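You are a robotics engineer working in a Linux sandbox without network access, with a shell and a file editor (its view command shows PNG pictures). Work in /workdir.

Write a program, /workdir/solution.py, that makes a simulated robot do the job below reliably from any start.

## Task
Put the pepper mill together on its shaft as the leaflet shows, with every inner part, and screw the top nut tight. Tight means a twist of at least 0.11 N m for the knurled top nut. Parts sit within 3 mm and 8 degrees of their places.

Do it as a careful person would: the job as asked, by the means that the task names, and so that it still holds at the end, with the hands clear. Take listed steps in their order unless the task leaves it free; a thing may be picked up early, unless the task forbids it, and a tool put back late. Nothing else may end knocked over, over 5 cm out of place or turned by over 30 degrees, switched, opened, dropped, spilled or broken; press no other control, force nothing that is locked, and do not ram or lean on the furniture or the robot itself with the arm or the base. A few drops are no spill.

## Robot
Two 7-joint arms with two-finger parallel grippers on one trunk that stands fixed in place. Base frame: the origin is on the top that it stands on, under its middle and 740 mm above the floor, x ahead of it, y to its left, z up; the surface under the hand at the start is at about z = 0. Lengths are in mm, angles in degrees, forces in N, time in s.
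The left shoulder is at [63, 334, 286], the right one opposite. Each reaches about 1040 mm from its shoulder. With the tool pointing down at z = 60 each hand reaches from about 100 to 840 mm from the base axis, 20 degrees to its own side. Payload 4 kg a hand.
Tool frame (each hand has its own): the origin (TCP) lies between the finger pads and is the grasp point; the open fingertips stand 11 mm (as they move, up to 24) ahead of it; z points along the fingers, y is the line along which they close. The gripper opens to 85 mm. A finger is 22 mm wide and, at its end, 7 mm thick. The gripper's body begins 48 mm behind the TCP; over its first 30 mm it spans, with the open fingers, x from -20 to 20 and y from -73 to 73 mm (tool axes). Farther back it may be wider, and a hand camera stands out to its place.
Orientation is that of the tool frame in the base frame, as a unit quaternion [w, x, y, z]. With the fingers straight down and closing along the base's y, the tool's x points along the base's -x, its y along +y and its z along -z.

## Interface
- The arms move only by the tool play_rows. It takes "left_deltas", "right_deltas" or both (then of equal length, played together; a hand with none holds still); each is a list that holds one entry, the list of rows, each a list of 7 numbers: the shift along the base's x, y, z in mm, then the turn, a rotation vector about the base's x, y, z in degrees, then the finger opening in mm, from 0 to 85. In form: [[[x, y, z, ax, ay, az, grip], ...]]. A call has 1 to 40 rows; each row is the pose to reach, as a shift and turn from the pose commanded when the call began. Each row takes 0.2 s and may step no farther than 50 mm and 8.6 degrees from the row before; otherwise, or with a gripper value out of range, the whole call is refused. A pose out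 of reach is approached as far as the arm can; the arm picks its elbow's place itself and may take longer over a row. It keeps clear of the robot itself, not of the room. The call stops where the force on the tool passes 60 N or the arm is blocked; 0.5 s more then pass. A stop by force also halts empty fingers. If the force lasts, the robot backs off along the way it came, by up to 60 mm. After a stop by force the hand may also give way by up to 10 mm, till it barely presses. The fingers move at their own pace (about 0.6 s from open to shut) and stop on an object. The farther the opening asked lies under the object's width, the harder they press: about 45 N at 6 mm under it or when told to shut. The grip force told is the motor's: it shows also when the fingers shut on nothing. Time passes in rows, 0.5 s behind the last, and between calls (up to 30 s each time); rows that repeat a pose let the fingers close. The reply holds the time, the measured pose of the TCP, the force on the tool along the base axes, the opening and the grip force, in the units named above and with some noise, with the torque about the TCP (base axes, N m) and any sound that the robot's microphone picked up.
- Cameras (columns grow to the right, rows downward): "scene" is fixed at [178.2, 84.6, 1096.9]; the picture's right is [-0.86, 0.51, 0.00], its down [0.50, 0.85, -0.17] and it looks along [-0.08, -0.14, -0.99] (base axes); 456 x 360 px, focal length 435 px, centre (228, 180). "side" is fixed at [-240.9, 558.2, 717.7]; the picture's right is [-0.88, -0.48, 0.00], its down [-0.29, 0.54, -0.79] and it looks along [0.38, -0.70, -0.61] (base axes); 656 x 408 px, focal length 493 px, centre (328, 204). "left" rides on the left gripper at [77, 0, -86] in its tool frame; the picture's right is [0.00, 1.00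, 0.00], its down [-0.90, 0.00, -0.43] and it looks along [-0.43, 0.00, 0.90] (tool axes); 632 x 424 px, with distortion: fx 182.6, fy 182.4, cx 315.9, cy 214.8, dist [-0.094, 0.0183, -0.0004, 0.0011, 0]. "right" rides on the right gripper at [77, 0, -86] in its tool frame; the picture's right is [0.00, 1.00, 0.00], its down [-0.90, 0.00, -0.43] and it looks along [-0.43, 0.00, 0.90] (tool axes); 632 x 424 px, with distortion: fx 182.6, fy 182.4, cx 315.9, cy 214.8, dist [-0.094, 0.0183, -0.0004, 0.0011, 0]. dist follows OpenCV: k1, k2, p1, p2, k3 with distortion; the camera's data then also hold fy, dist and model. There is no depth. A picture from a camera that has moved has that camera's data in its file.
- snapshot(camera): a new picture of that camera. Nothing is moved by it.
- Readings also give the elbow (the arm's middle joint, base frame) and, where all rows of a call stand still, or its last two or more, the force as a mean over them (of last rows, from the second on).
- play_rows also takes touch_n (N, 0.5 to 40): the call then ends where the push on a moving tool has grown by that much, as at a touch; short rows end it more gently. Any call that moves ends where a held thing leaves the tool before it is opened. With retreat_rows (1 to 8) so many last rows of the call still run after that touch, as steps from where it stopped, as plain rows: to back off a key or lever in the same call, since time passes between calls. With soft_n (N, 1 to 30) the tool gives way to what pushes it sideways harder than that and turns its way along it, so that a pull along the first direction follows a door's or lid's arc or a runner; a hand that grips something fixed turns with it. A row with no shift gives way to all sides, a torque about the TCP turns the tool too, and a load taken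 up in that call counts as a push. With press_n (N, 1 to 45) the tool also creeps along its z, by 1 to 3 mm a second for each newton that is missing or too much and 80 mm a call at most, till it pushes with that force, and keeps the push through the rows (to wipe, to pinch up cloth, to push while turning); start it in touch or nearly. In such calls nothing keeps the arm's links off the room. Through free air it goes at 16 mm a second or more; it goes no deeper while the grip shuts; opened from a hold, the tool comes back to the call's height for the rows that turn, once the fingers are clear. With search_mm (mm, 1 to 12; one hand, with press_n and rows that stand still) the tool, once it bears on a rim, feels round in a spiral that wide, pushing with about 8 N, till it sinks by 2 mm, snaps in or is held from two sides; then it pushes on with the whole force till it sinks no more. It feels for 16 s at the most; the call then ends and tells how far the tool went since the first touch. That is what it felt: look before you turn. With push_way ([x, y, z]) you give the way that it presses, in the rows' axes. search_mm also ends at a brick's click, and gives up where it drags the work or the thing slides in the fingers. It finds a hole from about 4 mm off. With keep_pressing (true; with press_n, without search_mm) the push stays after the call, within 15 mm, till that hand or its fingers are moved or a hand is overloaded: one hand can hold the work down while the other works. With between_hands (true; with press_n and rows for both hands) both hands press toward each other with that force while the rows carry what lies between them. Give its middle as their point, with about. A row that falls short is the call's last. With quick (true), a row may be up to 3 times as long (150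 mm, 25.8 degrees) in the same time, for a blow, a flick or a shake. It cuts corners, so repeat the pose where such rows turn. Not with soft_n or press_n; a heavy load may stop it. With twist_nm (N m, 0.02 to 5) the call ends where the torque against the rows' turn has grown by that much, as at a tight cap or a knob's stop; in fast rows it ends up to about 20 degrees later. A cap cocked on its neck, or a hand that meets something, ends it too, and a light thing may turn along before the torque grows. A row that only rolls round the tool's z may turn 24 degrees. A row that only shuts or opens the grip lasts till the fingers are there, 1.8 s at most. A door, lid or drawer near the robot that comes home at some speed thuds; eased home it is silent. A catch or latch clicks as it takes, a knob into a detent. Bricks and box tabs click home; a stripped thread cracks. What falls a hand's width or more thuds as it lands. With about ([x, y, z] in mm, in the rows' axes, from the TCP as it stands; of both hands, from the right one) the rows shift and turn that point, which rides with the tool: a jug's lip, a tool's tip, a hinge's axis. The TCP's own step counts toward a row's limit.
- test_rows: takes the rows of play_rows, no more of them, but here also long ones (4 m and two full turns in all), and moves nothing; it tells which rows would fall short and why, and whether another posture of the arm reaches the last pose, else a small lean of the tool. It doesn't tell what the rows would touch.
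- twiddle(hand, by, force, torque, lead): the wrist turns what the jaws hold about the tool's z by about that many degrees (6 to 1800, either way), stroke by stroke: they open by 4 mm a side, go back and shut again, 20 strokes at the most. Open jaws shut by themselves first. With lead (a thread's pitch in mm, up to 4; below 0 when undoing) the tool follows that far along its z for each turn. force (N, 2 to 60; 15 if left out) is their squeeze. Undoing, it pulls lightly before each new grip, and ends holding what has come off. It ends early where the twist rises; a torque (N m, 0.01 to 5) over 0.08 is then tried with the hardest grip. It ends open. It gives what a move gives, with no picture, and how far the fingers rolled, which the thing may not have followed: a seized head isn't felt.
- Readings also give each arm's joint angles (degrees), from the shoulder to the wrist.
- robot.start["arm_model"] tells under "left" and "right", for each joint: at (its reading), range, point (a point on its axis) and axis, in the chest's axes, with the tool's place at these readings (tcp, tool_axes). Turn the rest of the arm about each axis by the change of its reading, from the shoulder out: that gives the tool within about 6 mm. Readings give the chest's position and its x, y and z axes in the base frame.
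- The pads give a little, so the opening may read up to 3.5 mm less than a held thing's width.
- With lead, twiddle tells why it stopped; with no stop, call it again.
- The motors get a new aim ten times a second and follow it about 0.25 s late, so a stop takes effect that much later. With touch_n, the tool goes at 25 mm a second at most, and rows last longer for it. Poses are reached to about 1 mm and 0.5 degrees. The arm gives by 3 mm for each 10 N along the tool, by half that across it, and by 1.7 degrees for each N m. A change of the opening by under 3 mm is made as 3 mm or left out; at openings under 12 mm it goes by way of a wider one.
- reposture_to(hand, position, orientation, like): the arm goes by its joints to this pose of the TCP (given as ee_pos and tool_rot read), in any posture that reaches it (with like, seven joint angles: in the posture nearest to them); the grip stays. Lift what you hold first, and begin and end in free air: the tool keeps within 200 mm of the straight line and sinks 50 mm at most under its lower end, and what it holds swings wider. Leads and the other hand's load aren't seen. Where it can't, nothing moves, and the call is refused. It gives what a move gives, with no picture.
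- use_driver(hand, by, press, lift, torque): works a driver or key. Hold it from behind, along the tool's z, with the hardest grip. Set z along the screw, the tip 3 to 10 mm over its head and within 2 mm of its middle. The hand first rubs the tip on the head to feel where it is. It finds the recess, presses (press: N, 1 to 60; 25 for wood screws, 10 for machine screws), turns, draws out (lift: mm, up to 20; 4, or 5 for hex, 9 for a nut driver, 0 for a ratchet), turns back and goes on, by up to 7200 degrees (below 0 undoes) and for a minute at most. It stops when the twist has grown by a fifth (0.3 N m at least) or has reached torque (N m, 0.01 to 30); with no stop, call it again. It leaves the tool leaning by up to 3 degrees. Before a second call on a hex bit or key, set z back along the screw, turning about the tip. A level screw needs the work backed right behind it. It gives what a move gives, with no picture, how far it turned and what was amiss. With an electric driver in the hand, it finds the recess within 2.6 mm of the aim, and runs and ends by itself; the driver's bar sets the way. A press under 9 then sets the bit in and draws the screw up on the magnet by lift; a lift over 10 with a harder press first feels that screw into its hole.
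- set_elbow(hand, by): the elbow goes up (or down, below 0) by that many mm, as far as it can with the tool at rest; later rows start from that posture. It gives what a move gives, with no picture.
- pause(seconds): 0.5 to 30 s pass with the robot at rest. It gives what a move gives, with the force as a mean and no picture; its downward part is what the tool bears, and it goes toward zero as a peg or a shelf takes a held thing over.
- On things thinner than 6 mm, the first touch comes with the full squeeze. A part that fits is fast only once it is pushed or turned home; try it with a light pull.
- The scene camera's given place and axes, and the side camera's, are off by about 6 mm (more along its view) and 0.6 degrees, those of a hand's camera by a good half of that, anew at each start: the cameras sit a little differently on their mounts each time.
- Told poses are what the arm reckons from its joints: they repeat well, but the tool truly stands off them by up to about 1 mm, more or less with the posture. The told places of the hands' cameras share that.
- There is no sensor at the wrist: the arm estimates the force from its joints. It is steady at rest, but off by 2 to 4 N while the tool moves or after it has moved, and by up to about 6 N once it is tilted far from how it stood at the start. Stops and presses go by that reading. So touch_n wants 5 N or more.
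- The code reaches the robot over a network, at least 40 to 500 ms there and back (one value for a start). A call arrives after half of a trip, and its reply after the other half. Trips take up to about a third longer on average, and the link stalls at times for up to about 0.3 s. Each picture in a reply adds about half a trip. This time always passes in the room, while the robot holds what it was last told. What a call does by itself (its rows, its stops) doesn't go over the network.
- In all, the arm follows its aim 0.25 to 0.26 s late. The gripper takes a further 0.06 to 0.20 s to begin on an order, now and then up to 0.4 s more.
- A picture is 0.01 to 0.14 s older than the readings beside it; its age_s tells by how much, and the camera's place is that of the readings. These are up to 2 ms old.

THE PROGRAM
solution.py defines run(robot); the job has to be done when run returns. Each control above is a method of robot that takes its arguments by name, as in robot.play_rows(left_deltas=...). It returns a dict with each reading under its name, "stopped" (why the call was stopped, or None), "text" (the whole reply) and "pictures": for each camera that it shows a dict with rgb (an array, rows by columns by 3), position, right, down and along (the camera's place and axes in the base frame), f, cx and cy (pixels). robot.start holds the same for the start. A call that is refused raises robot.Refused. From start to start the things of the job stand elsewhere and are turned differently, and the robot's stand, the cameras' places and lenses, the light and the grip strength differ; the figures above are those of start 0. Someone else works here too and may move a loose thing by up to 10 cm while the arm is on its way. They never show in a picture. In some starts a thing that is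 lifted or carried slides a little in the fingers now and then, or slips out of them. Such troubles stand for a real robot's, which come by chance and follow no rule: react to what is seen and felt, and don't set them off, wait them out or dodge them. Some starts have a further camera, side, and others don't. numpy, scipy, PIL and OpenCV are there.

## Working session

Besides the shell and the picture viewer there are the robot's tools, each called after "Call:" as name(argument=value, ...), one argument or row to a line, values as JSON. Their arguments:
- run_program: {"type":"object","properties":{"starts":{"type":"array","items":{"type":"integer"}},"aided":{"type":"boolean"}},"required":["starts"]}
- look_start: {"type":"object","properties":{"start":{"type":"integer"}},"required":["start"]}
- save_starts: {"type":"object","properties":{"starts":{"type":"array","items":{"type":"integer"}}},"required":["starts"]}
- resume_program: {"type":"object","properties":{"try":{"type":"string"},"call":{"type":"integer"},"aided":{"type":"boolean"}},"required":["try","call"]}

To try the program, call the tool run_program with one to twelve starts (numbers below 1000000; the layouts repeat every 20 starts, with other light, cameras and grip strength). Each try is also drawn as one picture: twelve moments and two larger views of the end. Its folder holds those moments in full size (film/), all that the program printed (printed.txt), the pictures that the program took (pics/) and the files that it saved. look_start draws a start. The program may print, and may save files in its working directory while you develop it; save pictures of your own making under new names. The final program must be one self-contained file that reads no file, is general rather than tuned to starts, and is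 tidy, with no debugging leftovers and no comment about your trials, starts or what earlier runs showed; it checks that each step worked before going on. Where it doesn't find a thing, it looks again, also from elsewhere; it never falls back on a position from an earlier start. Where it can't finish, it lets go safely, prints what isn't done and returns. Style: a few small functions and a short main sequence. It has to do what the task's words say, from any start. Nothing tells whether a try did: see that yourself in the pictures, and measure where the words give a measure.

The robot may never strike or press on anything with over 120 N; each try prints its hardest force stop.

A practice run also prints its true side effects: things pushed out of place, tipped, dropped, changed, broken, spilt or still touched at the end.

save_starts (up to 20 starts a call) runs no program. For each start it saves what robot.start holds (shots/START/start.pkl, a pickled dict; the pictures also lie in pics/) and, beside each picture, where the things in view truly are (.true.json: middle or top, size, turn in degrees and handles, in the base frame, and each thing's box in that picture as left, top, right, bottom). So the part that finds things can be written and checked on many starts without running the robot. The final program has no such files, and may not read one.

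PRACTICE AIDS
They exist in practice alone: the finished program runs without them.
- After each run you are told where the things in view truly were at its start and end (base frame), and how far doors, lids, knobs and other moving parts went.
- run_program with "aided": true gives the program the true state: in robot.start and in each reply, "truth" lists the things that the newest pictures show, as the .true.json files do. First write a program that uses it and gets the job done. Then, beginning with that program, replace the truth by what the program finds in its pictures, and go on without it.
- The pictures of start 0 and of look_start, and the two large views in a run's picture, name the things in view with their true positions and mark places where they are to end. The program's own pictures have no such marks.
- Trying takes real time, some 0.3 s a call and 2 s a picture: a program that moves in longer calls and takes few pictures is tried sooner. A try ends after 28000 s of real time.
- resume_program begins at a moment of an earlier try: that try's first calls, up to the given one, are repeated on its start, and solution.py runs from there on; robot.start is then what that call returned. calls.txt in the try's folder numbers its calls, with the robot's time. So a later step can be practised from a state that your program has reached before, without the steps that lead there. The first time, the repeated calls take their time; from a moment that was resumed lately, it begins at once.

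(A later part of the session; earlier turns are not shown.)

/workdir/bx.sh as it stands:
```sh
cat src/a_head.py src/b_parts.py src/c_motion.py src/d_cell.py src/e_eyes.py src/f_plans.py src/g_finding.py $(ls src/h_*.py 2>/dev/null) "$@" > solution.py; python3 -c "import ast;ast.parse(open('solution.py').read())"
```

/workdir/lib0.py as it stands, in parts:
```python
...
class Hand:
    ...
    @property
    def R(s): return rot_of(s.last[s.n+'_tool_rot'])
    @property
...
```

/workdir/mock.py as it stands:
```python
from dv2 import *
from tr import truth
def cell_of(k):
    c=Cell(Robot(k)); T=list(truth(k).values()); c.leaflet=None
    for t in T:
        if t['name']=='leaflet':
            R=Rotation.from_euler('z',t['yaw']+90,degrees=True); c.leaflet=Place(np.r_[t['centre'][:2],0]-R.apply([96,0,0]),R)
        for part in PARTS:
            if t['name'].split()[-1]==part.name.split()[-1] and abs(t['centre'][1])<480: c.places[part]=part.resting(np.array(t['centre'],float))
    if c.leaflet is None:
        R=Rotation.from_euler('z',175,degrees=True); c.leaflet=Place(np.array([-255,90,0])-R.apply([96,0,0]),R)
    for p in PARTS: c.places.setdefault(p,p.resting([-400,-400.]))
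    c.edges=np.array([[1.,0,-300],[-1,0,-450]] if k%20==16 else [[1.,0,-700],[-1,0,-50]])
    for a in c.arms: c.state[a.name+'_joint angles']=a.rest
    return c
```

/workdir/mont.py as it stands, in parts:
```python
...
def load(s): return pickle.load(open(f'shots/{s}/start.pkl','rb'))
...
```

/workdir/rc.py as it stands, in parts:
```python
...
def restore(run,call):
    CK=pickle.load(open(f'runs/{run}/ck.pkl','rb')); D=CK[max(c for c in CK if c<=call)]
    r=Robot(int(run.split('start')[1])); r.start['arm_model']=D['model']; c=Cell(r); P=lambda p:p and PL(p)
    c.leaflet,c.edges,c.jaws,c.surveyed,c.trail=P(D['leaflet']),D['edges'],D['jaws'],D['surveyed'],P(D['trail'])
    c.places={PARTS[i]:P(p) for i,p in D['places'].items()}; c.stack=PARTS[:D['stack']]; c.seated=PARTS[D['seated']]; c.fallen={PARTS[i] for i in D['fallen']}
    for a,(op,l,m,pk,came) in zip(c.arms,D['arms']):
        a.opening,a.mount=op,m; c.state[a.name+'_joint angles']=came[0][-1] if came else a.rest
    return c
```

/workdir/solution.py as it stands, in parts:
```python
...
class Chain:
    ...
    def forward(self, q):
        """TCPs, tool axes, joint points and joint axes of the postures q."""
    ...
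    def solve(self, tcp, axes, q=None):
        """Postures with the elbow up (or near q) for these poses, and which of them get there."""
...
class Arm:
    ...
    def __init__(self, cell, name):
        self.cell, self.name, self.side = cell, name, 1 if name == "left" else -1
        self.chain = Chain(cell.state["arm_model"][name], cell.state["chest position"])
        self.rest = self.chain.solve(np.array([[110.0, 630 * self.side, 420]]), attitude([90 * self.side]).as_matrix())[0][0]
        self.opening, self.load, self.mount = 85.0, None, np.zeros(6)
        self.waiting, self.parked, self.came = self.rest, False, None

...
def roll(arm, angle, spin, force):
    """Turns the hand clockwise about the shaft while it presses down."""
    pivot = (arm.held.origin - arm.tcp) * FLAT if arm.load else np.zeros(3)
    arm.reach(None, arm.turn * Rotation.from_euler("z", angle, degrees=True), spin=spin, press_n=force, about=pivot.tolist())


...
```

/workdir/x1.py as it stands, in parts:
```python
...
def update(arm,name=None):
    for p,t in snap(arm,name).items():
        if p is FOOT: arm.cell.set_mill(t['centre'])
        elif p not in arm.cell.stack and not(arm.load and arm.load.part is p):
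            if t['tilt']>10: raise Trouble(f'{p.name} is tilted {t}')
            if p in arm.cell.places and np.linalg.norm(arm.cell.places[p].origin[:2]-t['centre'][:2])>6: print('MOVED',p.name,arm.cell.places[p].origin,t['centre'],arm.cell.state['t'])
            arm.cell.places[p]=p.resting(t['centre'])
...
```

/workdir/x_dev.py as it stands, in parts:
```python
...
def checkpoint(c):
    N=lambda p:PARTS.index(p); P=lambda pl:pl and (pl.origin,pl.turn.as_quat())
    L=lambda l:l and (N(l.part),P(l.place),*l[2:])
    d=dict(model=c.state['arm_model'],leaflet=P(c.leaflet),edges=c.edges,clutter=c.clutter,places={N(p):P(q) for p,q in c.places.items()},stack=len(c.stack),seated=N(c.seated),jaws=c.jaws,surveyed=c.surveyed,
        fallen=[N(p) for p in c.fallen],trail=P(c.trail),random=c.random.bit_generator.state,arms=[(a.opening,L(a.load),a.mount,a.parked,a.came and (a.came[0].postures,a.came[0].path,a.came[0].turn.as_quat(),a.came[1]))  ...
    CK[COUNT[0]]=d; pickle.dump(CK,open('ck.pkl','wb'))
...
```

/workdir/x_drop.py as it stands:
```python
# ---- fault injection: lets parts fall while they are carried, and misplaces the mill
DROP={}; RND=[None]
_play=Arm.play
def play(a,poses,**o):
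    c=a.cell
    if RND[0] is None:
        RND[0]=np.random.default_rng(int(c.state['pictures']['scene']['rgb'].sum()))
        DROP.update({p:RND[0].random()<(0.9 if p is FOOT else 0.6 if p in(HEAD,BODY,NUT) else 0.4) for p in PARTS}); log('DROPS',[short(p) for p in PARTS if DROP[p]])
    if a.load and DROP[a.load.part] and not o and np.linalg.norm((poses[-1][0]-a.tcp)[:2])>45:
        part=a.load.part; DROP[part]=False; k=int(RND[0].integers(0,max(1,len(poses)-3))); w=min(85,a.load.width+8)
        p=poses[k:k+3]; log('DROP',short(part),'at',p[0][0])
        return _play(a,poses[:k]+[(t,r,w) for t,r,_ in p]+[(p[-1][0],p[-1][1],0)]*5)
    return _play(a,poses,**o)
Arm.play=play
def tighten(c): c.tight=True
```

Call:
run_program(
  starts=[81,82,89,90,87,91],
  aided=true,
)

```text
start 81: the program crashed; ended at 0 s after 0 calls; force stops 0; side effects: none; picture: runs/039_start81/film.png
truly, at the start (base frame, mm): pepper mill foot middle [136.0, -156.0, 80.0], turned -70.0 degrees; grinding cone middle [40.0, 152.0, 8.0], turned -141.0 degrees; grinding ring middle [155.0, 21.0, 9.0], turned 18.0 degrees; mill spring middle [238.0, 249.0, 9.0], turned 76.0 degrees; mill body middle [118.0, -48.0, 46.0], turned -168.0 degrees; maple collar middle [241.0, -102.0, 5.0], turned -126.0 degrees; guide bush middle [137.0, -253.0, 9.0], turned 28.0 degrees; drive disc middle [317.0, 221.0, 5.0], turned 111.0 degrees; mill head middle [225.0, 60.0, 20.0], turned -101.0 degrees; brass collet middle [126.0, 102.0, 4.0], turned 82.0 degrees; knurled top nut middle [254.0, -229.0, 9.0], turned 105.0 degrees; leaflet middle [485.0, 58.0, 133.0], turned -88.0 degrees; blackwood handle middle [300.0, -690.0, 40.0], turned 90.0 degrees; padauk handle middle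 [210.0, -690.0, 40.0], turned 90.0 degrees
truly, at the end (base frame, mm): pepper mill foot middle [136.0, -156.0, 80.0], turned -70.0 degrees; grinding cone middle [40.0, 152.0, 8.0], turned -141.0 degrees; grinding ring middle [155.0, 21.0, 9.0], turned 18.0 degrees; mill spring middle [238.0, 249.0, 9.0], turned 76.0 degrees; mill body middle [118.0, -48.0, 46.0], turned -168.0 degrees; maple collar middle [241.0, -102.0, 5.0], turned -126.0 degrees; guide bush middle [137.0, -253.0, 9.0], turned 28.0 degrees; drive disc middle [317.0, 221.0, 5.0], turned 111.0 degrees; mill head middle [225.0, 60.0, 20.0], turned -101.0 degrees; brass collet middle [126.0, 102.0, 4.0], turned 82.0 degrees; knurled top nut middle [254.0, -229.0, 9.0], turned 105.0 degrees; leaflet middle [485.0, 58.0, 133.0], turned -88.0 degrees; blackwood handle middle [300.0, -690.0, 40.0], turned 90.0 degrees; padauk handle middle [210.0, -690.0, 40.0], turned 90.0 degrees
troubles[stage] += not attempt(advance, cell)
                           ~~~~~~~^^^^^^^^^^^^^^^
  File "solution.py", line 44, in attempt
    step(*arguments)
    ~~~~^^^^^^^^^^^^
  File "solution.py", line 1567, in wrapped
    try: r=f(*a,**k)
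           ~^^^^^^^^
  File "solution.py", line 1491, in advance
    survey(cell)
    ~~~~~~^^^^^^
  File "solution.py", line 1567, in wrapped
    try: r=f(*a,**k)
           ~^^^^^^^^
  File "solution.py", line 1160, in survey
    arm.move(np.clip(arm.tcp, [-np.inf, -np.inf, 340], [380, np.inf, np.inf]))
    ~~~~~~~~^^^^^^^^^^^^^^^^^^^^^^^^^^^^^^^^^^^^^^^^^^^^^^^^^^^^^^^^^^^^^^^^^^
  File "solution.py", line 376, in move
    stopped = self.reach(*pose, **options)
  File "solution.py", line 371, in reach
    return self.play([(tcp, Rotation.from_rotvec(min(k / counts[0], 1) * swing) * self.turn, self.opening if opening is None else opening)
           ~~~~~~~~~^^^^^^^^^^^^^^^^^^^^^^^^^^^^^^^^^^^^^^^^^^^^^^^^^^^^^^^^^^^^^^^^^^^^^^^^^^^^^^^^^^^^^^^^^^^^^^^^^^^^^^^^^^^^^^^^^^^^^^
                      for k, tcp in enumerate(tcps + hold * tcps[-1:], 1)], **options)
                      ^^^^^^^^^^^^^^^^^^^^^^^^^^^^^^^^^^^^^^^^^^^^^^^^^^^^^^^^^^^^^^^^
  File "solution.py", line 1633, in play
    DROP.update({p:RND[0].random()<(0.9 if p is FOOT else 0.6 if p in(HEAD,BODY,NUT) else 0.4) for p in PARTS}); log('DROPS',[short(p) for p in PARTS if DROP[p]])
                                                                                                                 ~~~^^^^^^^^^^^^^^^^^^^^^^^^^^^^^^^^^^^^^^^^^^^^^^
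  File "solution.py", line 1530, in log
    def log(*a): print('%6.1f c%d'%(CELL[0].state['t'],COUNT[0]),*a,file=LOG)
                                    ^^^^^^^^^^^^^
AttributeError: 'NoneType' object has no attribute 'state'

During handling of the above exception, another exception occurred:

Traceback (most recent call last):
  File "solution.py", line 1621, in run
    c=CELL[0]; log('END cpu %.0f'%time.process_time())
               ~~~^^^^^^^^^^^^^^^^^^^^^^^^^^^^^^^^^^^^
  File "solution.py", line 1530, in log
    def log(*a): print('%6.1f c%d'%(CELL[0].state['t'],COUNT[0]),*a,file=LOG)
                                    ^^^^^^^^^^^^^
AttributeError: 'NoneType' object has no attribute 'state'

start 82: the program crashed; ended at 0 s after 0 calls; force stops 0; side effects: none; picture: runs/039_start82/film.png
truly, at the start (base frame, mm): pepper mill foot middle [104.0, 219.0, 80.0], turned 80.0 degrees; grinding cone middle [197.0, -30.0, 8.0], turned -94.0 degrees; grinding ring middle [169.0, -221.0, 9.0], turned 15.0 degrees; mill spring middle [251.0, 210.0, 9.0], turned 133.0 degrees; mill body middle [271.0, -93.0, 46.0], turned 87.0 degrees; maple collar middle [206.0, 107.0, 5.0], turned 121.0 degrees; guide bush middle [208.0, -85.0, 9.0], turned 72.0 degrees; drive disc middle [84.0, 131.0, 5.0], turned -30.0 degrees; mill head middle [269.0, 377.0, 20.0], turned -148.0 degrees; brass collet middle [116.0, -263.0, 4.0], turned -61.0 degrees; knurled top nut middle [212.0, -305.0, 9.0], turned -2.0 degrees; leaflet middle [451.0, 15.0, 133.0], turned -79.0 degrees
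truly, at the end (base frame, mm): pepper mill foot middle [104.0, 219.0, 80.0], turned 80.0 degrees; grinding cone middle [197.0, -30.0, 8.0], turned -94.0 degrees; grinding ring middle [169.0, -221.0, 9.0], turned 15.0 degrees; mill spring middle [251.0, 210.0, 9.0], turned 133.0 degrees; mill body middle [271.0, -93.0, 46.0], turned 87.0 degrees; maple collar middle [206.0, 107.0, 5.0], turned 121.0 degrees; guide bush middle [208.0, -85.0, 9.0], turned 72.0 degrees; drive disc middle [84.0, 131.0, 5.0], turned -30.0 degrees; mill head middle [269.0, 377.0, 20.0], turned -148.0 degrees; brass collet middle [116.0, -263.0, 4.0], turned -61.0 degrees; knurled top nut middle [212.0, -305.0, 9.0], turned -2.0 degrees; leaflet middle [451.0, 15.0, 133.0], turned -79.0 degrees
troubles[stage] += not attempt(advance, cell)
                           ~~~~~~~^^^^^^^^^^^^^^^
  File "solution.py", line 44, in attempt
    step(*arguments)
    ~~~~^^^^^^^^^^^^
  File "solution.py", line 1567, in wrapped
    try: r=f(*a,**k)
           ~^^^^^^^^
  File "solution.py", line 1491, in advance
    survey(cell)
    ~~~~~~^^^^^^
  File "solution.py", line 1567, in wrapped
    try: r=f(*a,**k)
           ~^^^^^^^^
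  File "solution.py", line 1160, in survey
    arm.move(np.clip(arm.tcp, [-np.inf, -np.inf, 340], [380, np.inf, np.inf]))
    ~~~~~~~~^^^^^^^^^^^^^^^^^^^^^^^^^^^^^^^^^^^^^^^^^^^^^^^^^^^^^^^^^^^^^^^^^^
  File "solution.py", line 376, in move
    stopped = self.reach(*pose, **options)
  File "solution.py", line 371, in reach
    return self.play([(tcp, Rotation.from_rotvec(min(k / counts[0], 1) * swing) * self.turn, self.opening if opening is None else opening)
           ~~~~~~~~~^^^^^^^^^^^^^^^^^^^^^^^^^^^^^^^^^^^^^^^^^^^^^^^^^^^^^^^^^^^^^^^^^^^^^^^^^^^^^^^^^^^^^^^^^^^^^^^^^^^^^^^^^^^^^^^^^^^^^^
                      for k, tcp in enumerate(tcps + hold * tcps[-1:], 1)], **options)
                      ^^^^^^^^^^^^^^^^^^^^^^^^^^^^^^^^^^^^^^^^^^^^^^^^^^^^^^^^^^^^^^^^
  File "solution.py", line 1633, in play
    DROP.update({p:RND[0].random()<(0.9 if p is FOOT else 0.6 if p in(HEAD,BODY,NUT) else 0.4) for p in PARTS}); log('DROPS',[short(p) for p in PARTS if DROP[p]])
                                                                                                                 ~~~^^^^^^^^^^^^^^^^^^^^^^^^^^^^^^^^^^^^^^^^^^^^^^
  File "solution.py", line 1530, in log
    def log(*a): print('%6.1f c%d'%(CELL[0].state['t'],COUNT[0]),*a,file=LOG)
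                                    ^^^^^^^^^^^^^
AttributeError: 'NoneType' object has no attribute 'state'

During handling of the above exception, another exception occurred:

Traceback (most recent call last):
  File "solution.py", line 1621, in run
    c=CELL[0]; log('END cpu %.0f'%time.process_time())
               ~~~^^^^^^^^^^^^^^^^^^^^^^^^^^^^^^^^^^^^
  File "solution.py", line 1530, in log
    def log(*a): print('%6.1f c%d'%(CELL[0].state['t'],COUNT[0]),*a,file=LOG)
                                    ^^^^^^^^^^^^^
AttributeError: 'NoneType' object has no attribute 'state'

start 89: the program crashed; ended at 0 s after 0 calls; force stops 0; side effects: none; picture: runs/039_start89/film.png
truly, at the start (base frame, mm): pepper mill foot middle [104.0, -8.0, 80.0], turned 133.0 degrees; grinding cone middle [285.0, 57.0, 8.0], turned -68.0 degrees; grinding ring middle [0.0, 130.0, 9.0], turned -124.0 degrees; mill spring middle [228.0, 53.0, 9.0], turned -19.0 degrees; mill body middle [235.0, -57.0, 46.0], turned 36.0 degrees; maple collar middle [309.0, 253.0, 5.0], turned -36.0 degrees; guide bush middle [256.0, -175.0, 9.0], turned -2.0 degrees; drive disc middle [210.0, 433.0, 5.0], turned 146.0 degrees; mill head middle [201.0, 309.0, 20.0], turned -132.0 degrees; brass collet middle [37.0, -174.0, 4.0], turned 179.0 degrees; knurled top nut middle [81.0, -163.0, 9.0], turned 101.0 degrees; leaflet middle [497.0, 45.0, 133.0], turned -90.0 degrees; walnut spindle middle [260.0, 555.0, 57.0], turned 90.0 degrees
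truly, at the end (base frame, mm): pepper mill foot middle [104.0, -8.0, 80.0], turned 133.0 degrees; grinding cone middle [285.0, 57.0, 8.0], turned -68.0 degrees; grinding ring middle [0.0, 130.0, 9.0], turned -124.0 degrees; mill spring middle [228.0, 53.0, 9.0], turned -19.0 degrees; mill body middle [235.0, -57.0, 46.0], turned 36.0 degrees; maple collar middle [309.0, 253.0, 5.0], turned -36.0 degrees; guide bush middle [256.0, -175.0, 9.0], turned -2.0 degrees; drive disc middle [210.0, 433.0, 5.0], turned 146.0 degrees; mill head middle [201.0, 309.0, 20.0], turned -132.0 degrees; brass collet middle [37.0, -174.0, 4.0], turned 179.0 degrees; knurled top nut middle [81.0, -163.0, 9.0], turned 101.0 degrees; leaflet middle [497.0, 45.0, 133.0], turned -90.0 degrees; walnut spindle middle [260.0, 555.0, 57.0], turned 90.0 degrees
troubles[stage] += not attempt(advance, cell)
                           ~~~~~~~^^^^^^^^^^^^^^^
  File "solution.py", line 44, in attempt
    step(*arguments)
    ~~~~^^^^^^^^^^^^
  File "solution.py", line 1567, in wrapped
    try: r=f(*a,**k)
           ~^^^^^^^^
  File "solution.py", line 1491, in advance
    survey(cell)
    ~~~~~~^^^^^^
  File "solution.py", line 1567, in wrapped
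    try: r=f(*a,**k)
           ~^^^^^^^^
  File "solution.py", line 1160, in survey
    arm.move(np.clip(arm.tcp, [-np.inf, -np.inf, 340], [380, np.inf, np.inf]))
    ~~~~~~~~^^^^^^^^^^^^^^^^^^^^^^^^^^^^^^^^^^^^^^^^^^^^^^^^^^^^^^^^^^^^^^^^^^
  File "solution.py", line 376, in move
    stopped = self.reach(*pose, **options)
  File "solution.py", line 371, in reach
    return self.play([(tcp, Rotation.from_rotvec(min(k / counts[0], 1) * swing) * self.turn, self.opening if opening is None else opening)
           ~~~~~~~~~^^^^^^^^^^^^^^^^^^^^^^^^^^^^^^^^^^^^^^^^^^^^^^^^^^^^^^^^^^^^^^^^^^^^^^^^^^^^^^^^^^^^^^^^^^^^^^^^^^^^^^^^^^^^^^^^^^^^^^
                      for k, tcp in enumerate(tcps + hold * tcps[-1:], 1)], **options)
                      ^^^^^^^^^^^^^^^^^^^^^^^^^^^^^^^^^^^^^^^^^^^^^^^^^^^^^^^^^^^^^^^^
  File "solution.py", line 1633, in play
    DROP.update({p:RND[0].random()<(0.9 if p is FOOT else 0.6 if p in(HEAD,BODY,NUT) else 0.4) for p in PARTS}); log('DROPS',[short(p) for p in PARTS if DROP[p]])
                                                                                                                 ~~~^^^^^^^^^^^^^^^^^^^^^^^^^^^^^^^^^^^^^^^^^^^^^^
  File "solution.py", line 1530, in log
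    def log(*a): print('%6.1f c%d'%(CELL[0].state['t'],COUNT[0]),*a,file=LOG)
                                    ^^^^^^^^^^^^^
AttributeError: 'NoneType' object has no attribute 'state'

During handling of the above exception, another exception occurred:

Traceback (most recent call last):
  File "solution.py", line 1621, in run
    c=CELL[0]; log('END cpu %.0f'%time.process_time())
               ~~~^^^^^^^^^^^^^^^^^^^^^^^^^^^^^^^^^^^^
  File "solution.py", line 1530, in log
    def log(*a): print('%6.1f c%d'%(CELL[0].state['t'],COUNT[0]),*a,file=LOG)
                                    ^^^^^^^^^^^^^
AttributeError: 'NoneType' object has no attribute 'state'

start 90: the program crashed; ended at 0 s after 0 calls; force stops 0; side effects: none; picture: runs/039_start90/film.png
truly, at the start (base frame, mm): pepper mill foot middle [216.0, 270.0, 80.0], turned 69.0 degrees; grinding cone middle [187.0, -28.0, 8.0], turned 107.0 degrees; grinding ring middle [192.0, -255.0, 9.0], turned -60.0 degrees; mill spring middle [210.0, -72.0, 9.0], turned 78.0 degrees; mill body middle [296.0, -207.0, 46.0], turned 108.0 degrees; maple collar middle [79.0, 204.0, 5.0], turned -34.0 degrees; guide bush middle [161.0, -85.0, 9.0], turned -164.0 degrees; drive disc middle [218.0, 77.0, 5.0], turned 44.0 degrees; mill head middle [140.0, 50.0, 20.0], turned 154.0 degrees; brass collet middle [341.0, -69.0, 4.0], turned -11.0 degrees; knurled top nut middle [172.0, -137.0, 9.0], turned -64.0 degrees; leaflet middle [494.0, -43.0, 133.0], turned -86.0 degrees
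truly, at the end (base frame, mm): pepper mill foot middle [216.0, 270.0, 80.0], turned 69.0 degrees; grinding cone middle [187.0, -28.0, 8.0], turned 107.0 degrees; grinding ring middle [192.0, -255.0, 9.0], turned -60.0 degrees; mill spring middle [210.0, -72.0, 9.0], turned 78.0 degrees; mill body middle [296.0, -207.0, 46.0], turned 108.0 degrees; maple collar middle [79.0, 204.0, 5.0], turned -34.0 degrees; guide bush middle [161.0, -85.0, 9.0], turned -164.0 degrees; drive disc middle [218.0, 77.0, 5.0], turned 44.0 degrees; mill head middle [140.0, 50.0, 20.0], turned 154.0 degrees; brass collet middle [341.0, -69.0, 4.0], turned -11.0 degrees; knurled top nut middle [172.0, -137.0, 9.0], turned -64.0 degrees; leaflet middle [494.0, -43.0, 133.0], turned -86.0 degrees
troubles[stage] += not attempt(advance, cell)
                           ~~~~~~~^^^^^^^^^^^^^^^
  File "solution.py", line 44, in attempt
    step(*arguments)
    ~~~~^^^^^^^^^^^^
  File "solution.py", line 1567, in wrapped
    try: r=f(*a,**k)
           ~^^^^^^^^
  File "solution.py", line 1491, in advance
    survey(cell)
    ~~~~~~^^^^^^
  File "solution.py", line 1567, in wrapped
    try: r=f(*a,**k)
           ~^^^^^^^^
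  File "solution.py", line 1160, in survey
    arm.move(np.clip(arm.tcp, [-np.inf, -np.inf, 340], [380, np.inf, np.inf]))
    ~~~~~~~~^^^^^^^^^^^^^^^^^^^^^^^^^^^^^^^^^^^^^^^^^^^^^^^^^^^^^^^^^^^^^^^^^^
  File "solution.py", line 376, in move
    stopped = self.reach(*pose, **options)
  File "solution.py", line 371, in reach
    return self.play([(tcp, Rotation.from_rotvec(min(k / counts[0], 1) * swing) * self.turn, self.opening if opening is None else opening)
           ~~~~~~~~~^^^^^^^^^^^^^^^^^^^^^^^^^^^^^^^^^^^^^^^^^^^^^^^^^^^^^^^^^^^^^^^^^^^^^^^^^^^^^^^^^^^^^^^^^^^^^^^^^^^^^^^^^^^^^^^^^^^^^^
                      for k, tcp in enumerate(tcps + hold * tcps[-1:], 1)], **options)
                      ^^^^^^^^^^^^^^^^^^^^^^^^^^^^^^^^^^^^^^^^^^^^^^^^^^^^^^^^^^^^^^^^
  File "solution.py", line 1633, in play
    DROP.update({p:RND[0].random()<(0.9 if p is FOOT else 0.6 if p in(HEAD,BODY,NUT) else 0.4) for p in PARTS}); log('DROPS',[short(p) for p in PARTS if DROP[p]])
                                                                                                                 ~~~^^^^^^^^^^^^^^^^^^^^^^^^^^^^^^^^^^^^^^^^^^^^^^
  File "solution.py", line 1530, in log
    def log(*a): print('%6.1f c%d'%(CELL[0].state['t'],COUNT[0]),*a,file=LOG)
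                                    ^^^^^^^^^^^^^
AttributeError: 'NoneType' object has no attribute 'state'

During handling of the above exception, another exception occurred:

Traceback (most recent call last):
  File "solution.py", line 1621, in run
    c=CELL[0]; log('END cpu %.0f'%time.process_time())
               ~~~^^^^^^^^^^^^^^^^^^^^^^^^^^^^^^^^^^^^
  File "solution.py", line 1530, in log
    def log(*a): print('%6.1f c%d'%(CELL[0].state['t'],COUNT[0]),*a,file=LOG)
                                    ^^^^^^^^^^^^^
AttributeError: 'NoneType' object has no attribute 'state'

start 87: the program crashed; ended at 0 s after 0 calls; force stops 0; side effects: none; picture: runs/039_start87/film.png
truly, at the start (base frame, mm): pepper mill foot middle [206.0, 136.0, 80.0], turned 86.0 degrees; grinding cone middle [274.0, -219.0, 8.0], turned -146.0 degrees; grinding ring middle [290.0, -362.0, 9.0], turned -167.0 degrees; mill spring middle [313.0, 156.0, 9.0], turned 141.0 degrees; mill body middle [238.0, -155.0, 46.0], turned 20.0 degrees; maple collar middle [330.0, -133.0, 5.0], turned -84.0 degrees; guide bush middle [70.0, -175.0, 9.0], turned 154.0 degrees; drive disc middle [128.0, 199.0, 5.0], turned -31.0 degrees; mill head middle [196.0, 250.0, 20.0], turned 93.0 degrees; brass collet middle [281.0, -432.0, 4.0], turned -12.0 degrees; knurled top nut middle [148.0, -22.0, 9.0], turned 57.0 degrees; leaflet middle [488.0, -80.0, 133.0], turned -86.0 degrees; walnut spindle middle [260.0, 455.0, 57.0], turned 90.0 degrees
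truly, at the end (base frame, mm): pepper mill foot middle [206.0, 136.0, 80.0], turned 86.0 degrees; grinding cone middle [274.0, -219.0, 8.0], turned -146.0 degrees; grinding ring middle [290.0, -362.0, 9.0], turned -167.0 degrees; mill spring middle [313.0, 156.0, 9.0], turned 141.0 degrees; mill body middle [238.0, -155.0, 46.0], turned 20.0 degrees; maple collar middle [330.0, -133.0, 5.0], turned -84.0 degrees; guide bush middle [70.0, -175.0, 9.0], turned 154.0 degrees; drive disc middle [128.0, 199.0, 5.0], turned -31.0 degrees; mill head middle [196.0, 250.0, 20.0], turned 93.0 degrees; brass collet middle [281.0, -432.0, 4.0], turned -12.0 degrees; knurled top nut middle [148.0, -22.0, 9.0], turned 57.0 degrees; leaflet middle [488.0, -80.0, 133.0], turned -86.0 degrees; walnut spindle middle [260.0, 455.0, 57.0], turned 90.0 degrees
troubles[stage] += not attempt(advance, cell)
                           ~~~~~~~^^^^^^^^^^^^^^^
  File "solution.py", line 44, in attempt
    step(*arguments)
    ~~~~^^^^^^^^^^^^
  File "solution.py", line 1567, in wrapped
    try: r=f(*a,**k)
           ~^^^^^^^^
  File "solution.py", line 1491, in advance
    survey(cell)
    ~~~~~~^^^^^^
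  File "solution.py", line 1567, in wrapped
    try: r=f(*a,**k)
           ~^^^^^^^^
  File "solution.py", line 1160, in survey
    arm.move(np.clip(arm.tcp, [-np.inf, -np.inf, 340], [380, np.inf, np.inf]))
    ~~~~~~~~^^^^^^^^^^^^^^^^^^^^^^^^^^^^^^^^^^^^^^^^^^^^^^^^^^^^^^^^^^^^^^^^^^
  File "solution.py", line 376, in move
    stopped = self.reach(*pose, **options)
  File "solution.py", line 371, in reach
    return self.play([(tcp, Rotation.from_rotvec(min(k / counts[0], 1) * swing) * self.turn, self.opening if opening is None else opening)
           ~~~~~~~~~^^^^^^^^^^^^^^^^^^^^^^^^^^^^^^^^^^^^^^^^^^^^^^^^^^^^^^^^^^^^^^^^^^^^^^^^^^^^^^^^^^^^^^^^^^^^^^^^^^^^^^^^^^^^^^^^^^^^^^
                      for k, tcp in enumerate(tcps + hold * tcps[-1:], 1)], **options)
                      ^^^^^^^^^^^^^^^^^^^^^^^^^^^^^^^^^^^^^^^^^^^^^^^^^^^^^^^^^^^^^^^^
  File "solution.py", line 1633, in play
    DROP.update({p:RND[0].random()<(0.9 if p is FOOT else 0.6 if p in(HEAD,BODY,NUT) else 0.4) for p in PARTS}); log('DROPS',[short(p) for p in PARTS if DROP[p]])
                                                                                                                 ~~~^^^^^^^^^^^^^^^^^^^^^^^^^^^^^^^^^^^^^^^^^^^^^^
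  File "solution.py", line 1530, in log
    def log(*a): print('%6.1f c%d'%(CELL[0].state['t'],COUNT[0]),*a,file=LOG)
                                    ^^^^^^^^^^^^^
AttributeError: 'NoneType' object has no attribute 'state'

During handling of the above exception, another exception occurred:

Traceback (most recent call last):
  File "solution.py", line 1621, in run
    c=CELL[0]; log('END cpu %.0f'%time.process_time())
               ~~~^^^^^^^^^^^^^^^^^^^^^^^^^^^^^^^^^^^^
  File "solution.py", line 1530, in log
    def log(*a): print('%6.1f c%d'%(CELL[0].state['t'],COUNT[0]),*a,file=LOG)
                                    ^^^^^^^^^^^^^
AttributeError: 'NoneType' object has no attribute 'state'

start 91: the program crashed; ended at 0 s after 0 calls; force stops 0; side effects: none; picture: runs/039_start91/film.png
truly, at the start (base frame, mm): pepper mill foot middle [147.0, -20.0, 80.0], turned 1.0 degrees; grinding cone middle [97.0, -242.0, 8.0], turned -159.0 degrees; grinding ring middle [111.0, 54.0, 9.0], turned 56.0 degrees; mill body middle [299.0, -398.0, 46.0], turned -122.0 degrees; maple collar middle [209.0, 174.0, 5.0], turned 170.0 degrees; guide bush middle [252.0, -158.0, 9.0], turned -145.0 degrees; drive disc middle [108.0, 123.0, 5.0], turned -59.0 degrees; mill head middle [31.0, 158.0, 20.0], turned 131.0 degrees; brass collet middle [144.0, -269.0, 4.0], turned -109.0 degrees; knurled top nut middle [162.0, -434.0, 9.0], turned -112.0 degrees; leaflet middle [408.0, 32.0, 133.0], turned -87.0 degrees; blackwood handle middle [300.0, -790.0, 40.0], turned 90.0 degrees; padauk handle middle [210.0, -790.0, 40.0], turned 90.0 degrees; purpleheart handle middle [300.0, -880.0, 40.0], turned 90.0 degrees; boxwood handle middle [210.0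, -880.0, 40.0], turned 90.0 degrees
truly, at the end (base frame, mm): pepper mill foot middle [147.0, -20.0, 80.0], turned 1.0 degrees; grinding cone middle [97.0, -242.0, 8.0], turned -159.0 degrees; grinding ring middle [111.0, 54.0, 9.0], turned 56.0 degrees; mill body middle [299.0, -398.0, 46.0], turned -122.0 degrees; maple collar middle [209.0, 174.0, 5.0], turned 170.0 degrees; guide bush middle [252.0, -158.0, 9.0], turned -145.0 degrees; drive disc middle [108.0, 123.0, 5.0], turned -59.0 degrees; mill head middle [31.0, 158.0, 20.0], turned 131.0 degrees; brass collet middle [144.0, -269.0, 4.0], turned -109.0 degrees; knurled top nut middle [162.0, -434.0, 9.0], turned -112.0 degrees; leaflet middle [408.0, 32.0, 133.0], turned -87.0 degrees; blackwood handle middle [300.0, -790.0, 40.0], turned 90.0 degrees; padauk handle middle [210.0, -790.0, 40.0], turned 90.0 degrees; purpleheart handle middle [300.0, -880.0, 40.0], turned 90.0 degrees; boxwood handle middle [210.0, -880.0, 40.0], turned 90.0 degrees
troubles[stage] += not attempt(advance, cell)
                           ~~~~~~~^^^^^^^^^^^^^^^
  File "solution.py", line 44, in attempt
    step(*arguments)
    ~~~~^^^^^^^^^^^^
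  File "solution.py", line 1567, in wrapped
    try: r=f(*a,**k)
           ~^^^^^^^^
  File "solution.py", line 1491, in advance
    survey(cell)
    ~~~~~~^^^^^^
  File "solution.py", line 1567, in wrapped
    try: r=f(*a,**k)
           ~^^^^^^^^
  File "solution.py", line 1160, in survey
    arm.move(np.clip(arm.tcp, [-np.inf, -np.inf, 340], [380, np.inf, np.inf]))
    ~~~~~~~~^^^^^^^^^^^^^^^^^^^^^^^^^^^^^^^^^^^^^^^^^^^^^^^^^^^^^^^^^^^^^^^^^^
  File "solution.py", line 376, in move
    stopped = self.reach(*pose, **options)
  File "solution.py", line 371, in reach
    return self.play([(tcp, Rotation.from_rotvec(min(k / counts[0], 1) * swing) * self.turn, self.opening if opening is None else opening)
           ~~~~~~~~~^^^^^^^^^^^^^^^^^^^^^^^^^^^^^^^^^^^^^^^^^^^^^^^^^^^^^^^^^^^^^^^^^^^^^^^^^^^^^^^^^^^^^^^^^^^^^^^^^^^^^^^^^^^^^^^^^^^^^^
                      for k, tcp in enumerate(tcps + hold * tcps[-1:], 1)], **options)
                      ^^^^^^^^^^^^^^^^^^^^^^^^^^^^^^^^^^^^^^^^^^^^^^^^^^^^^^^^^^^^^^^^
  File "solution.py", line 1633, in play
    DROP.update({p:RND[0].random()<(0.9 if p is FOOT else 0.6 if p in(HEAD,BODY,NUT) else 0.4) for p in PARTS}); log('DROPS',[short(p) for p in PARTS if DROP[p]])
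                                                                                                                 ~~~^^^^^^^^^^^^^^^^^^^^^^^^^^^^^^^^^^^^^^^^^^^^^^
  File "solution.py", line 1530, in log
    def log(*a): print('%6.1f c%d'%(CELL[0].state['t'],COUNT[0]),*a,file=LOG)
                                    ^^^^^^^^^^^^^
AttributeError: 'NoneType' object has no attribute 'state'

During handling of the above exception, another exception occurred:

Traceback (most recent call last):
  File "solution.py", line 1621, in run
    c=CELL[0]; log('END cpu %.0f'%time.process_time())
               ~~~^^^^^^^^^^^^^^^^^^^^^^^^^^^^^^^^^^^^
  File "solution.py", line 1530, in log
    def log(*a): print('%6.1f c%d'%(CELL[0].state['t'],COUNT[0]),*a,file=LOG)
                                    ^^^^^^^^^^^^^
AttributeError: 'NoneType' object has no attribute 'state'
```

```bash
cd /workdir; sed -i 's/^    c=a.cell$/    c=CELL[0]=a.cell/' x_drop.py; cat sm.sh; cat smoke.py | head -50
```

```text
# compact summary of a log
grep -E " take | examine | search |DROP| T | TT |RESULT|GIVE|grasp|TROUBLE|END|LAY" runs/$1/log.txt | sed -E 's/^ *([0-9]+)\.[0-9] c[0-9]+ +/\1 /; s/ +/ /g; s/score /s/; s/ at \[[^]]*\]//; s/true //; s/ True//; s/[0-9]+ grasp [0-9]+ reads/|/; s/array//; s/(examine [a-z]+) \[[^]]*\]/\1/; s/\.0?([] ,])/\1/g; s/^[0-9]+ T .*//;s/search \[[^]]*\]/search/; s/(\[ ?-?[0-9]+)\.[0-9]/\1/g' | awk '/^\|/{printf " %s",$0;next}{printf "\n%s",$0}' | cut -c1-170 | grep -v "^[0-9]* *$"
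from mock import *
import sys
k=int(sys.argv[1]); rng=np.random.default_rng(k)
for part in PARTS:
    out=[]
    for tilt in (0,*part.lying,*([] if part.reversible or part is FOOT else [180])):
        c=cell_of(k); sp=free_spots(c,part)[1 if part is not FOOT else 0]
        c.put(part,part.resting(sp,tilt,rng.uniform(0,360))); t=time.time()
        try:
            g=plan_shift(c,part); out.append('%d->%s(s%.0f,%.1fs)'%(tilt,g.load.goal,g.way.score,time.time()-t))
        except Trouble as e: out.append('%d:NONE'%tilt)
    print(part.name,*out,flush=True)
```

```bash
cd /workdir && cat > fake.py <<'E'
# runs solution.py against a kinematic stand-in for a few dozen calls
import pickle,runpy,os,sys,numpy as np
from scipy.spatial.transform import Rotation
S=pickle.load(open('shots/1/start.pkl','rb')); src=os.path.abspath('solution.py'); os.makedirs('/tmp/fk',exist_ok=True); os.chdir('/tmp/fk'); G=runpy.run_path(src)
class Robot:
    class Refused(Exception): pass
    start=S; n=0
    def __init__(s): s.s=dict(S,text='',stopped=None); s.ch={h:G['Chain'](S['arm_model'][h],S['chest position']) for h in('left','right')}
    def out(s):
        s.n+=1; s.s['t']+=1
        if s.n>int(sys.argv[1]): print('smoke ok'); os._exit(0)
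        return dict(s.s)
    def set(s,h,q):
        t,R,_,_=s.ch[h].forward(q); s.s.update({h+'_ee_pos':t[0],h+'_tool_rot':np.roll(Rotation.from_matrix(R[0]).as_quat(),1),h+'_joint angles':q[0]})
    def play_rows(s,**k):
        h='left' if 'left_deltas' in k else 'right'; q=np.array([s.s[h+'_joint angles']],float); t,R,_,_=s.ch[h].forward(q)
        for r in k[h+'_deltas'][0]: q=s.ch[h].solve(t+r[:3],Rotation.from_rotvec(r[3:6],degrees=True).as_matrix()@R,q)[0]
        s.set(h,q); return s.out()
    def reposture_to(s,hand,like,**k): s.set(hand,np.array([like])); return s.out()
    def snapshot(s,camera): return s.out()
G['run'](Robot())
E
sh bx.sh x_dev.py x_drop.py; timeout 300 python3 -u fake.py 60 2>&1 | tail -8; head -3 /tmp/fk/log.txt | cut -c1-200
```

```text
smoke ok
   0.0 c0 DROPS ['foot', 'cone', 'body', 'disc']
  30.0 c30   > reposture_to ['']
  40.0 c40 mount [-0.06, -0.41, -0.23, 0.06, -0.01, 0.0] 6
```

Call:
run_program(
  starts=[81,82,89,90,87,91],
  aided=true,
)

```text
start 81: the program ran to its end; ended at 1436 s after 644 calls; force stops 0; side effects: none; picture: runs/040_start81/film.png
truly, at the start (base frame, mm): pepper mill foot middle [136.0, -156.0, 80.0], turned -70.0 degrees; grinding cone middle [40.0, 152.0, 8.0], turned -141.0 degrees; grinding ring middle [155.0, 21.0, 9.0], turned 18.0 degrees; mill spring middle [238.0, 249.0, 9.0], turned 76.0 degrees; mill body middle [118.0, -48.0, 46.0], turned -168.0 degrees; maple collar middle [241.0, -102.0, 5.0], turned -126.0 degrees; guide bush middle [137.0, -253.0, 9.0], turned 28.0 degrees; drive disc middle [317.0, 221.0, 5.0], turned 111.0 degrees; mill head middle [225.0, 60.0, 20.0], turned -101.0 degrees; brass collet middle [126.0, 102.0, 4.0], turned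 82.0 degrees; knurled top nut middle [254.0, -229.0, 9.0], turned 105.0 degrees; leaflet middle [485.0, 58.0, 133.0], turned -88.0 degrees; blackwood handle middle [300.0, -690.0, 40.0], turned 90.0 degrees; padauk handle middle [210.0, -690.0, 40.0], turned 90.0 degrees
truly, at the end (base frame, mm): pepper mill foot middle [138.0, -160.0, 80.0], turned -104.0 degrees; grinding cone middle [138.0, -160.0, 18.0], turned 166.0 degrees; grinding ring middle [138.0, -160.0, 19.0], turned 43.0 degrees; mill spring middle [139.0, -160.0, 35.0], turned 144.0 degrees; mill body middle [359.0, 26.0, 25.0], turned 32.0 degrees; maple collar middle [243.0, -101.0, 5.0], turned -128.0 degrees; guide bush middle [137.0, -253.0, 9.0], turned 28.0 degrees; drive disc middle [317.0, 221.0, 5.0], turned 111.0 degrees; mill head middle [199.0, 1.0, 20.0], turned -31.0 degrees; brass collet middle [126.0, 102.0, 4.0], turned 82.0 degrees; knurled top nut middle [254.0, -229.0, 9.0], turned 105.0 degrees; walnut spindle middle [260.0, 605.0, 57.0], turned 90.0 degrees; walnut spindle middle [260.0, 655.0, 57.0], turned 90.0 degrees; walnut spindle middle [260.0, 555.0, 57.0], turned 90.0 degrees; walnut spindle middle [260.0, 705.0, 57.0], turned 90.0 degrees; padauk handle middle [210.0, -690.0, 40.0], turned 90.0 degrees
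Trouble: the grinding cone slipped out of the fingers
Trouble: the grinding ring slipped out of the fingers
Trouble: the spring slipped out of the fingers
Trouble: the body slipped out of the fingers
Trouble: the head slipped out of the fingers
Trouble: the body lies where no hand can take it
Trouble: the body lies where no hand can take it
Trouble: the body lies where no hand can take it
Trouble: the body lies where no hand can take it
Trouble: the body lies where no hand can take it
Trouble: the body lies where no hand can take it
Trouble: the body lies where no hand can take it
Not done: fitting the body, fitting the collar, fitting the guide bush, fitting the drive disc, fitting the head, fitting the collet, screwing the top nut tight

start 82: the program ran to its end; ended at 1070 s after 510 calls; force stops 0; side effects: none; picture: runs/040_start82/film.png
truly, at the start (base frame, mm): pepper mill foot middle [104.0, 219.0, 80.0], turned 80.0 degrees; grinding cone middle [197.0, -30.0, 8.0], turned -94.0 degrees; grinding ring middle [169.0, -221.0, 9.0], turned 15.0 degrees; mill spring middle [251.0, 210.0, 9.0], turned 133.0 degrees; mill body middle [271.0, -93.0, 46.0], turned 87.0 degrees; maple collar middle [206.0, 107.0, 5.0], turned 121.0 degrees; guide bush middle [208.0, -85.0, 9.0], turned 72.0 degrees; drive disc middle [84.0, 131.0, 5.0], turned -30.0 degrees; mill head middle [269.0, 377.0, 20.0], turned -148.0 degrees; brass collet middle [116.0, -263.0, 4.0], turned -61.0 degrees; knurled top nut middle [212.0, -305.0, 9.0], turned -2.0 degrees; leaflet middle [451.0, 15.0, 133.0], turned -79.0 degrees
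truly, at the end (base frame, mm): pepper mill foot middle [161.0, 94.0, 83.0], turned 59.0 degrees; grinding cone middle [178.0, 109.0, 33.0], turned -35.0 degrees; grinding ring middle [218.0, 112.0, 17.0], turned 87.0 degrees; mill spring middle [179.0, 88.0, 26.0], turned 131.0 degrees; mill body middle [271.0, -93.0, 46.0], turned 87.0 degrees; maple collar middle [218.0, 112.0, 5.0], turned 125.0 degrees; guide bush middle [208.0, -85.0, 9.0], turned 72.0 degrees; drive disc middle [84.0, 131.0, 5.0], turned -30.0 degrees; mill head middle [269.0, 377.0, 20.0], turned -148.0 degrees; brass collet middle [116.0, -263.0, 4.0], turned -61.0 degrees; knurled top nut middle [212.0, -305.0, 9.0], turned -2.0 degrees; walnut spindle middle [260.0, 555.0, 57.0], turned 90.0 degrees; padauk handle middle [210.0, -690.0, 40.0], turned 90.0 degrees; acorn finial middle [70.0, 645.0, 12.0], turned 90.0 degrees; acorn finial middle [140.0, 590.0, 12.0], turned 90.0 degrees; acorn finial middle [70.0, 590.0, 12.0], turned 90.0 degrees
Trouble: the foot slipped out of the fingers
Trouble: the grinding cone slipped out of the fingers
Trouble: the foot has moved
Not done: fitting the spring, fitting the body, fitting the collar, fitting the guide bush, fitting the drive disc, fitting the head, fitting the collet, screwing the top nut tight

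start 89: the program ran to its end; ended at 1545 s after 746 calls; force stops 0; side effects: none; picture: runs/040_start89/film.png
truly, at the start (base frame, mm): pepper mill foot middle [104.0, -8.0, 80.0], turned 133.0 degrees; grinding cone middle [285.0, 57.0, 8.0], turned -68.0 degrees; grinding ring middle [0.0, 130.0, 9.0], turned -124.0 degrees; mill spring middle [228.0, 53.0, 9.0], turned -19.0 degrees; mill body middle [235.0, -57.0, 46.0], turned 36.0 degrees; maple collar middle [309.0, 253.0, 5.0], turned -36.0 degrees; guide bush middle [256.0, -175.0, 9.0], turned -2.0 degrees; drive disc middle [210.0, 433.0, 5.0], turned 146.0 degrees; mill head middle [201.0, 309.0, 20.0], turned -132.0 degrees; brass collet middle [37.0, -174.0, 4.0], turned 179.0 degrees; knurled top nut middle [81.0, -163.0, 9.0], turned 101.0 degrees; leaflet middle [497.0, 45.0, 133.0], turned -90.0 degrees; walnut spindle middle [260.0, 555.0, 57.0], turned 90.0 degrees
truly, at the end (base frame, mm): pepper mill foot middle [154.0, 21.0, 80.0], turned 145.0 degrees; grinding cone middle [154.0, 21.0, 18.0], turned -125.0 degrees; grinding ring middle [154.0, 22.0, 19.0], turned -149.0 degrees; mill spring middle [154.0, 21.0, 35.0], turned -72.0 degrees; mill body middle [154.0, 21.0, 64.0], turned 84.0 degrees; maple collar middle [153.0, 21.0, 99.0], turned -31.0 degrees; guide bush middle [154.0, 21.0, 110.0], turned 79.0 degrees; drive disc middle [154.0, 21.0, 123.0], turned -126.0 degrees; mill head middle [154.0, 21.0, 124.0], turned 180.0 degrees; brass collet middle [154.0, 21.0, 148.0], turned 158.0 degrees; knurled top nut middle [154.0, 21.0, 166.0], turned 144.0 degrees; leaflet middle [497.0, 45.0, 133.0], turned -90.0 degrees; padauk handle middle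 [210.0, -690.0, 40.0], turned 90.0 degrees; boxwood handle middle [210.0, -780.0, 40.0], turned 90.0 degrees; blackwood handle middle [300.0, -690.0, 40.0], turned 90.0 degrees
Trouble: the grinding ring slipped out of the fingers
Trouble: the body is gone from its place
Trouble: the body slipped out of the fingers
Trouble: the collar slipped out of the fingers
Trouble: the guide bush slipped out of the fingers
Trouble: the collet slipped out of the fingers
The mill is together and its top nut is tight.

start 90: the program ran to its end; ended at 1212 s after 543 calls; force stops 0; side effects: none; picture: runs/040_start90/film.png
truly, at the start (base frame, mm): pepper mill foot middle [216.0, 270.0, 80.0], turned 69.0 degrees; grinding cone middle [187.0, -28.0, 8.0], turned 107.0 degrees; grinding ring middle [192.0, -255.0, 9.0], turned -60.0 degrees; mill spring middle [210.0, -72.0, 9.0], turned 78.0 degrees; mill body middle [296.0, -207.0, 46.0], turned 108.0 degrees; maple collar middle [79.0, 204.0, 5.0], turned -34.0 degrees; guide bush middle [161.0, -85.0, 9.0], turned -164.0 degrees; drive disc middle [218.0, 77.0, 5.0], turned 44.0 degrees; mill head middle [140.0, 50.0, 20.0], turned 154.0 degrees; brass collet middle [341.0, -69.0, 4.0], turned -11.0 degrees; knurled top nut middle [172.0, -137.0, 9.0], turned -64.0 degrees; leaflet middle [494.0, -43.0, 133.0], turned -86.0 degrees
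truly, at the end (base frame, mm): 
Trouble: the grinding cone slipped out of the fingers
Trouble: the grinding ring slipped out of the fingers
Trouble: the body slipped out of the fingers
Trouble: the foot slipped out of the fingers
Trouble: the collet slipped out of the fingers
Trouble: the body lies where no hand can take it
Trouble: the body lies where no hand can take it
Trouble: the body lies where no hand can take it
Trouble: the body lies where no hand can take it
Trouble: the body lies where no hand can take it
Trouble: the body lies where no hand can take it
Trouble: the body lies where no hand can take it
Trouble: the body lies where no hand can take it
Trouble: the body lies where no hand can take it
Not done: fitting the body, fitting the collar, fitting the guide bush, fitting the drive disc, fitting the head, fitting the collet, screwing the top nut tight

start 87: the program ran to its end; ended at 1363 s after 609 calls; force stops 0; side effects: mill head on the floor; picture: runs/040_start87/film.png
truly, at the start (base frame, mm): pepper mill foot middle [206.0, 136.0, 80.0], turned 86.0 degrees; grinding cone middle [274.0, -219.0, 8.0], turned -146.0 degrees; grinding ring middle [290.0, -362.0, 9.0], turned -167.0 degrees; mill spring middle [313.0, 156.0, 9.0], turned 141.0 degrees; mill body middle [238.0, -155.0, 46.0], turned 20.0 degrees; maple collar middle [330.0, -133.0, 5.0], turned -84.0 degrees; guide bush middle [70.0, -175.0, 9.0], turned 154.0 degrees; drive disc middle [128.0, 199.0, 5.0], turned -31.0 degrees; mill head middle [196.0, 250.0, 20.0], turned 93.0 degrees; brass collet middle [281.0, -432.0, 4.0], turned -12.0 degrees; knurled top nut middle [148.0, -22.0, 9.0], turned 57.0 degrees; leaflet middle [488.0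, -80.0, 133.0], turned -86.0 degrees; walnut spindle middle [260.0, 455.0, 57.0], turned 90.0 degrees
truly, at the end (base frame, mm): pepper mill foot middle [206.0, 137.0, 80.0], turned 80.0 degrees; grinding cone middle [206.0, 137.0, 18.0], turned -95.0 degrees; grinding ring middle [206.0, 137.0, 19.0], turned 166.0 degrees; mill spring middle [205.0, 137.0, 35.0], turned 131.0 degrees; mill body middle [206.0, 137.0, 64.0], turned 4.0 degrees; maple collar middle [206.0, 137.0, 99.0], turned -120.0 degrees; guide bush middle [206.0, 136.0, 110.0], turned -168.0 degrees; drive disc middle [206.0, 136.0, 123.0], turned 75.0 degrees; mill head middle [-929.0, 184.0, -720.0], turned 160.0 degrees; brass collet middle [281.0, -432.0, 4.0], turned -12.0 degrees; knurled top nut middle [148.0, -22.0, 9.0], turned 57.0 degrees; walnut spindle middle [260.0, 605.0, 57.0], turned 90.0 degrees; walnut spindle middle [260.0, 555.0, 57.0], turned 90.0 degrees; walnut spindle middle [260.0, 505.0, 57.0], turned 90.0 degrees; acorn finial middle [140.0, 545.0, 12.0], turned 90.0 degrees; acorn finial middle [70.0, 545.0, 12.0], turned 90.0 degrees
Trouble: the body slipped out of the fingers
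Trouble: the drive disc slipped out of the fingers
Trouble: the drive disc is not between the fingers
Trouble: the drive disc slipped out of the fingers
Trouble: the head slipped out of the fingers
Trouble: not found: head
Trouble: not found: head
Trouble: not found: head
Not done: fitting the head, fitting the collet, screwing the top nut tight

start 91: the program ran to its end; ended at 1484 s after 635 calls; force stops 0; side effects: none; picture: runs/040_start91/film.png
truly, at the start (base frame, mm): pepper mill foot middle [147.0, -20.0, 80.0], turned 1.0 degrees; grinding cone middle [97.0, -242.0, 8.0], turned -159.0 degrees; grinding ring middle [111.0, 54.0, 9.0], turned 56.0 degrees; mill body middle [299.0, -398.0, 46.0], turned -122.0 degrees; maple collar middle [209.0, 174.0, 5.0], turned 170.0 degrees; guide bush middle [252.0, -158.0, 9.0], turned -145.0 degrees; drive disc middle [108.0, 123.0, 5.0], turned -59.0 degrees; mill head middle [31.0, 158.0, 20.0], turned 131.0 degrees; brass collet middle [144.0, -269.0, 4.0], turned -109.0 degrees; knurled top nut middle [162.0, -434.0, 9.0], turned -112.0 degrees; leaflet middle [408.0, 32.0, 133.0], turned -87.0 degrees; blackwood handle middle [300.0, -790.0, 40.0], turned 90.0 degrees; padauk handle middle [210.0, -790.0, 40.0], turned 90.0 degrees; purpleheart handle middle [300.0, -880.0, 40.0], turned 90.0 degrees; boxwood handle middle [210.0, -880.0, 40.0], turned 90.0 degrees
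truly, at the end (base frame, mm): pepper mill foot middle [146.0, -24.0, 80.0], turned -2.0 degrees; grinding cone middle [146.0, -24.0, 18.0], turned -92.0 degrees; grinding ring middle [146.0, -24.0, 19.0], turned 66.0 degrees; mill body middle [147.0, -24.0, 64.0], turned -47.0 degrees; maple collar middle [147.0, -24.0, 99.0], turned -177.0 degrees; guide bush middle [146.0, -24.0, 110.0], turned -118.0 degrees; drive disc middle [146.0, -24.0, 123.0], turned -94.0 degrees; mill head middle [146.0, -24.0, 124.0], turned 144.0 degrees; brass collet middle [146.0, -24.0, 148.0], turned -110.0 degrees; knurled top nut middle [146.0, -24.0, 166.0], turned 71.0 degrees; leaflet middle [408.0, 32.0, 133.0], turned -87.0 degrees; padauk handle middle [210.0, -790.0, 40.0], turned 90.0 degrees
Trouble: the spring slipped out of the fingers
Trouble: the body slipped out of the fingers
Trouble: the head slipped out of the fingers
Trouble: the top nut is gone from its place
Trouble: the top nut is gone from its place
Trouble: the top nut is gone from its place
Trouble: the top nut is gone from its place
Trouble: the top nut is gone from its place
The mill is together and its top nut is tight.
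```

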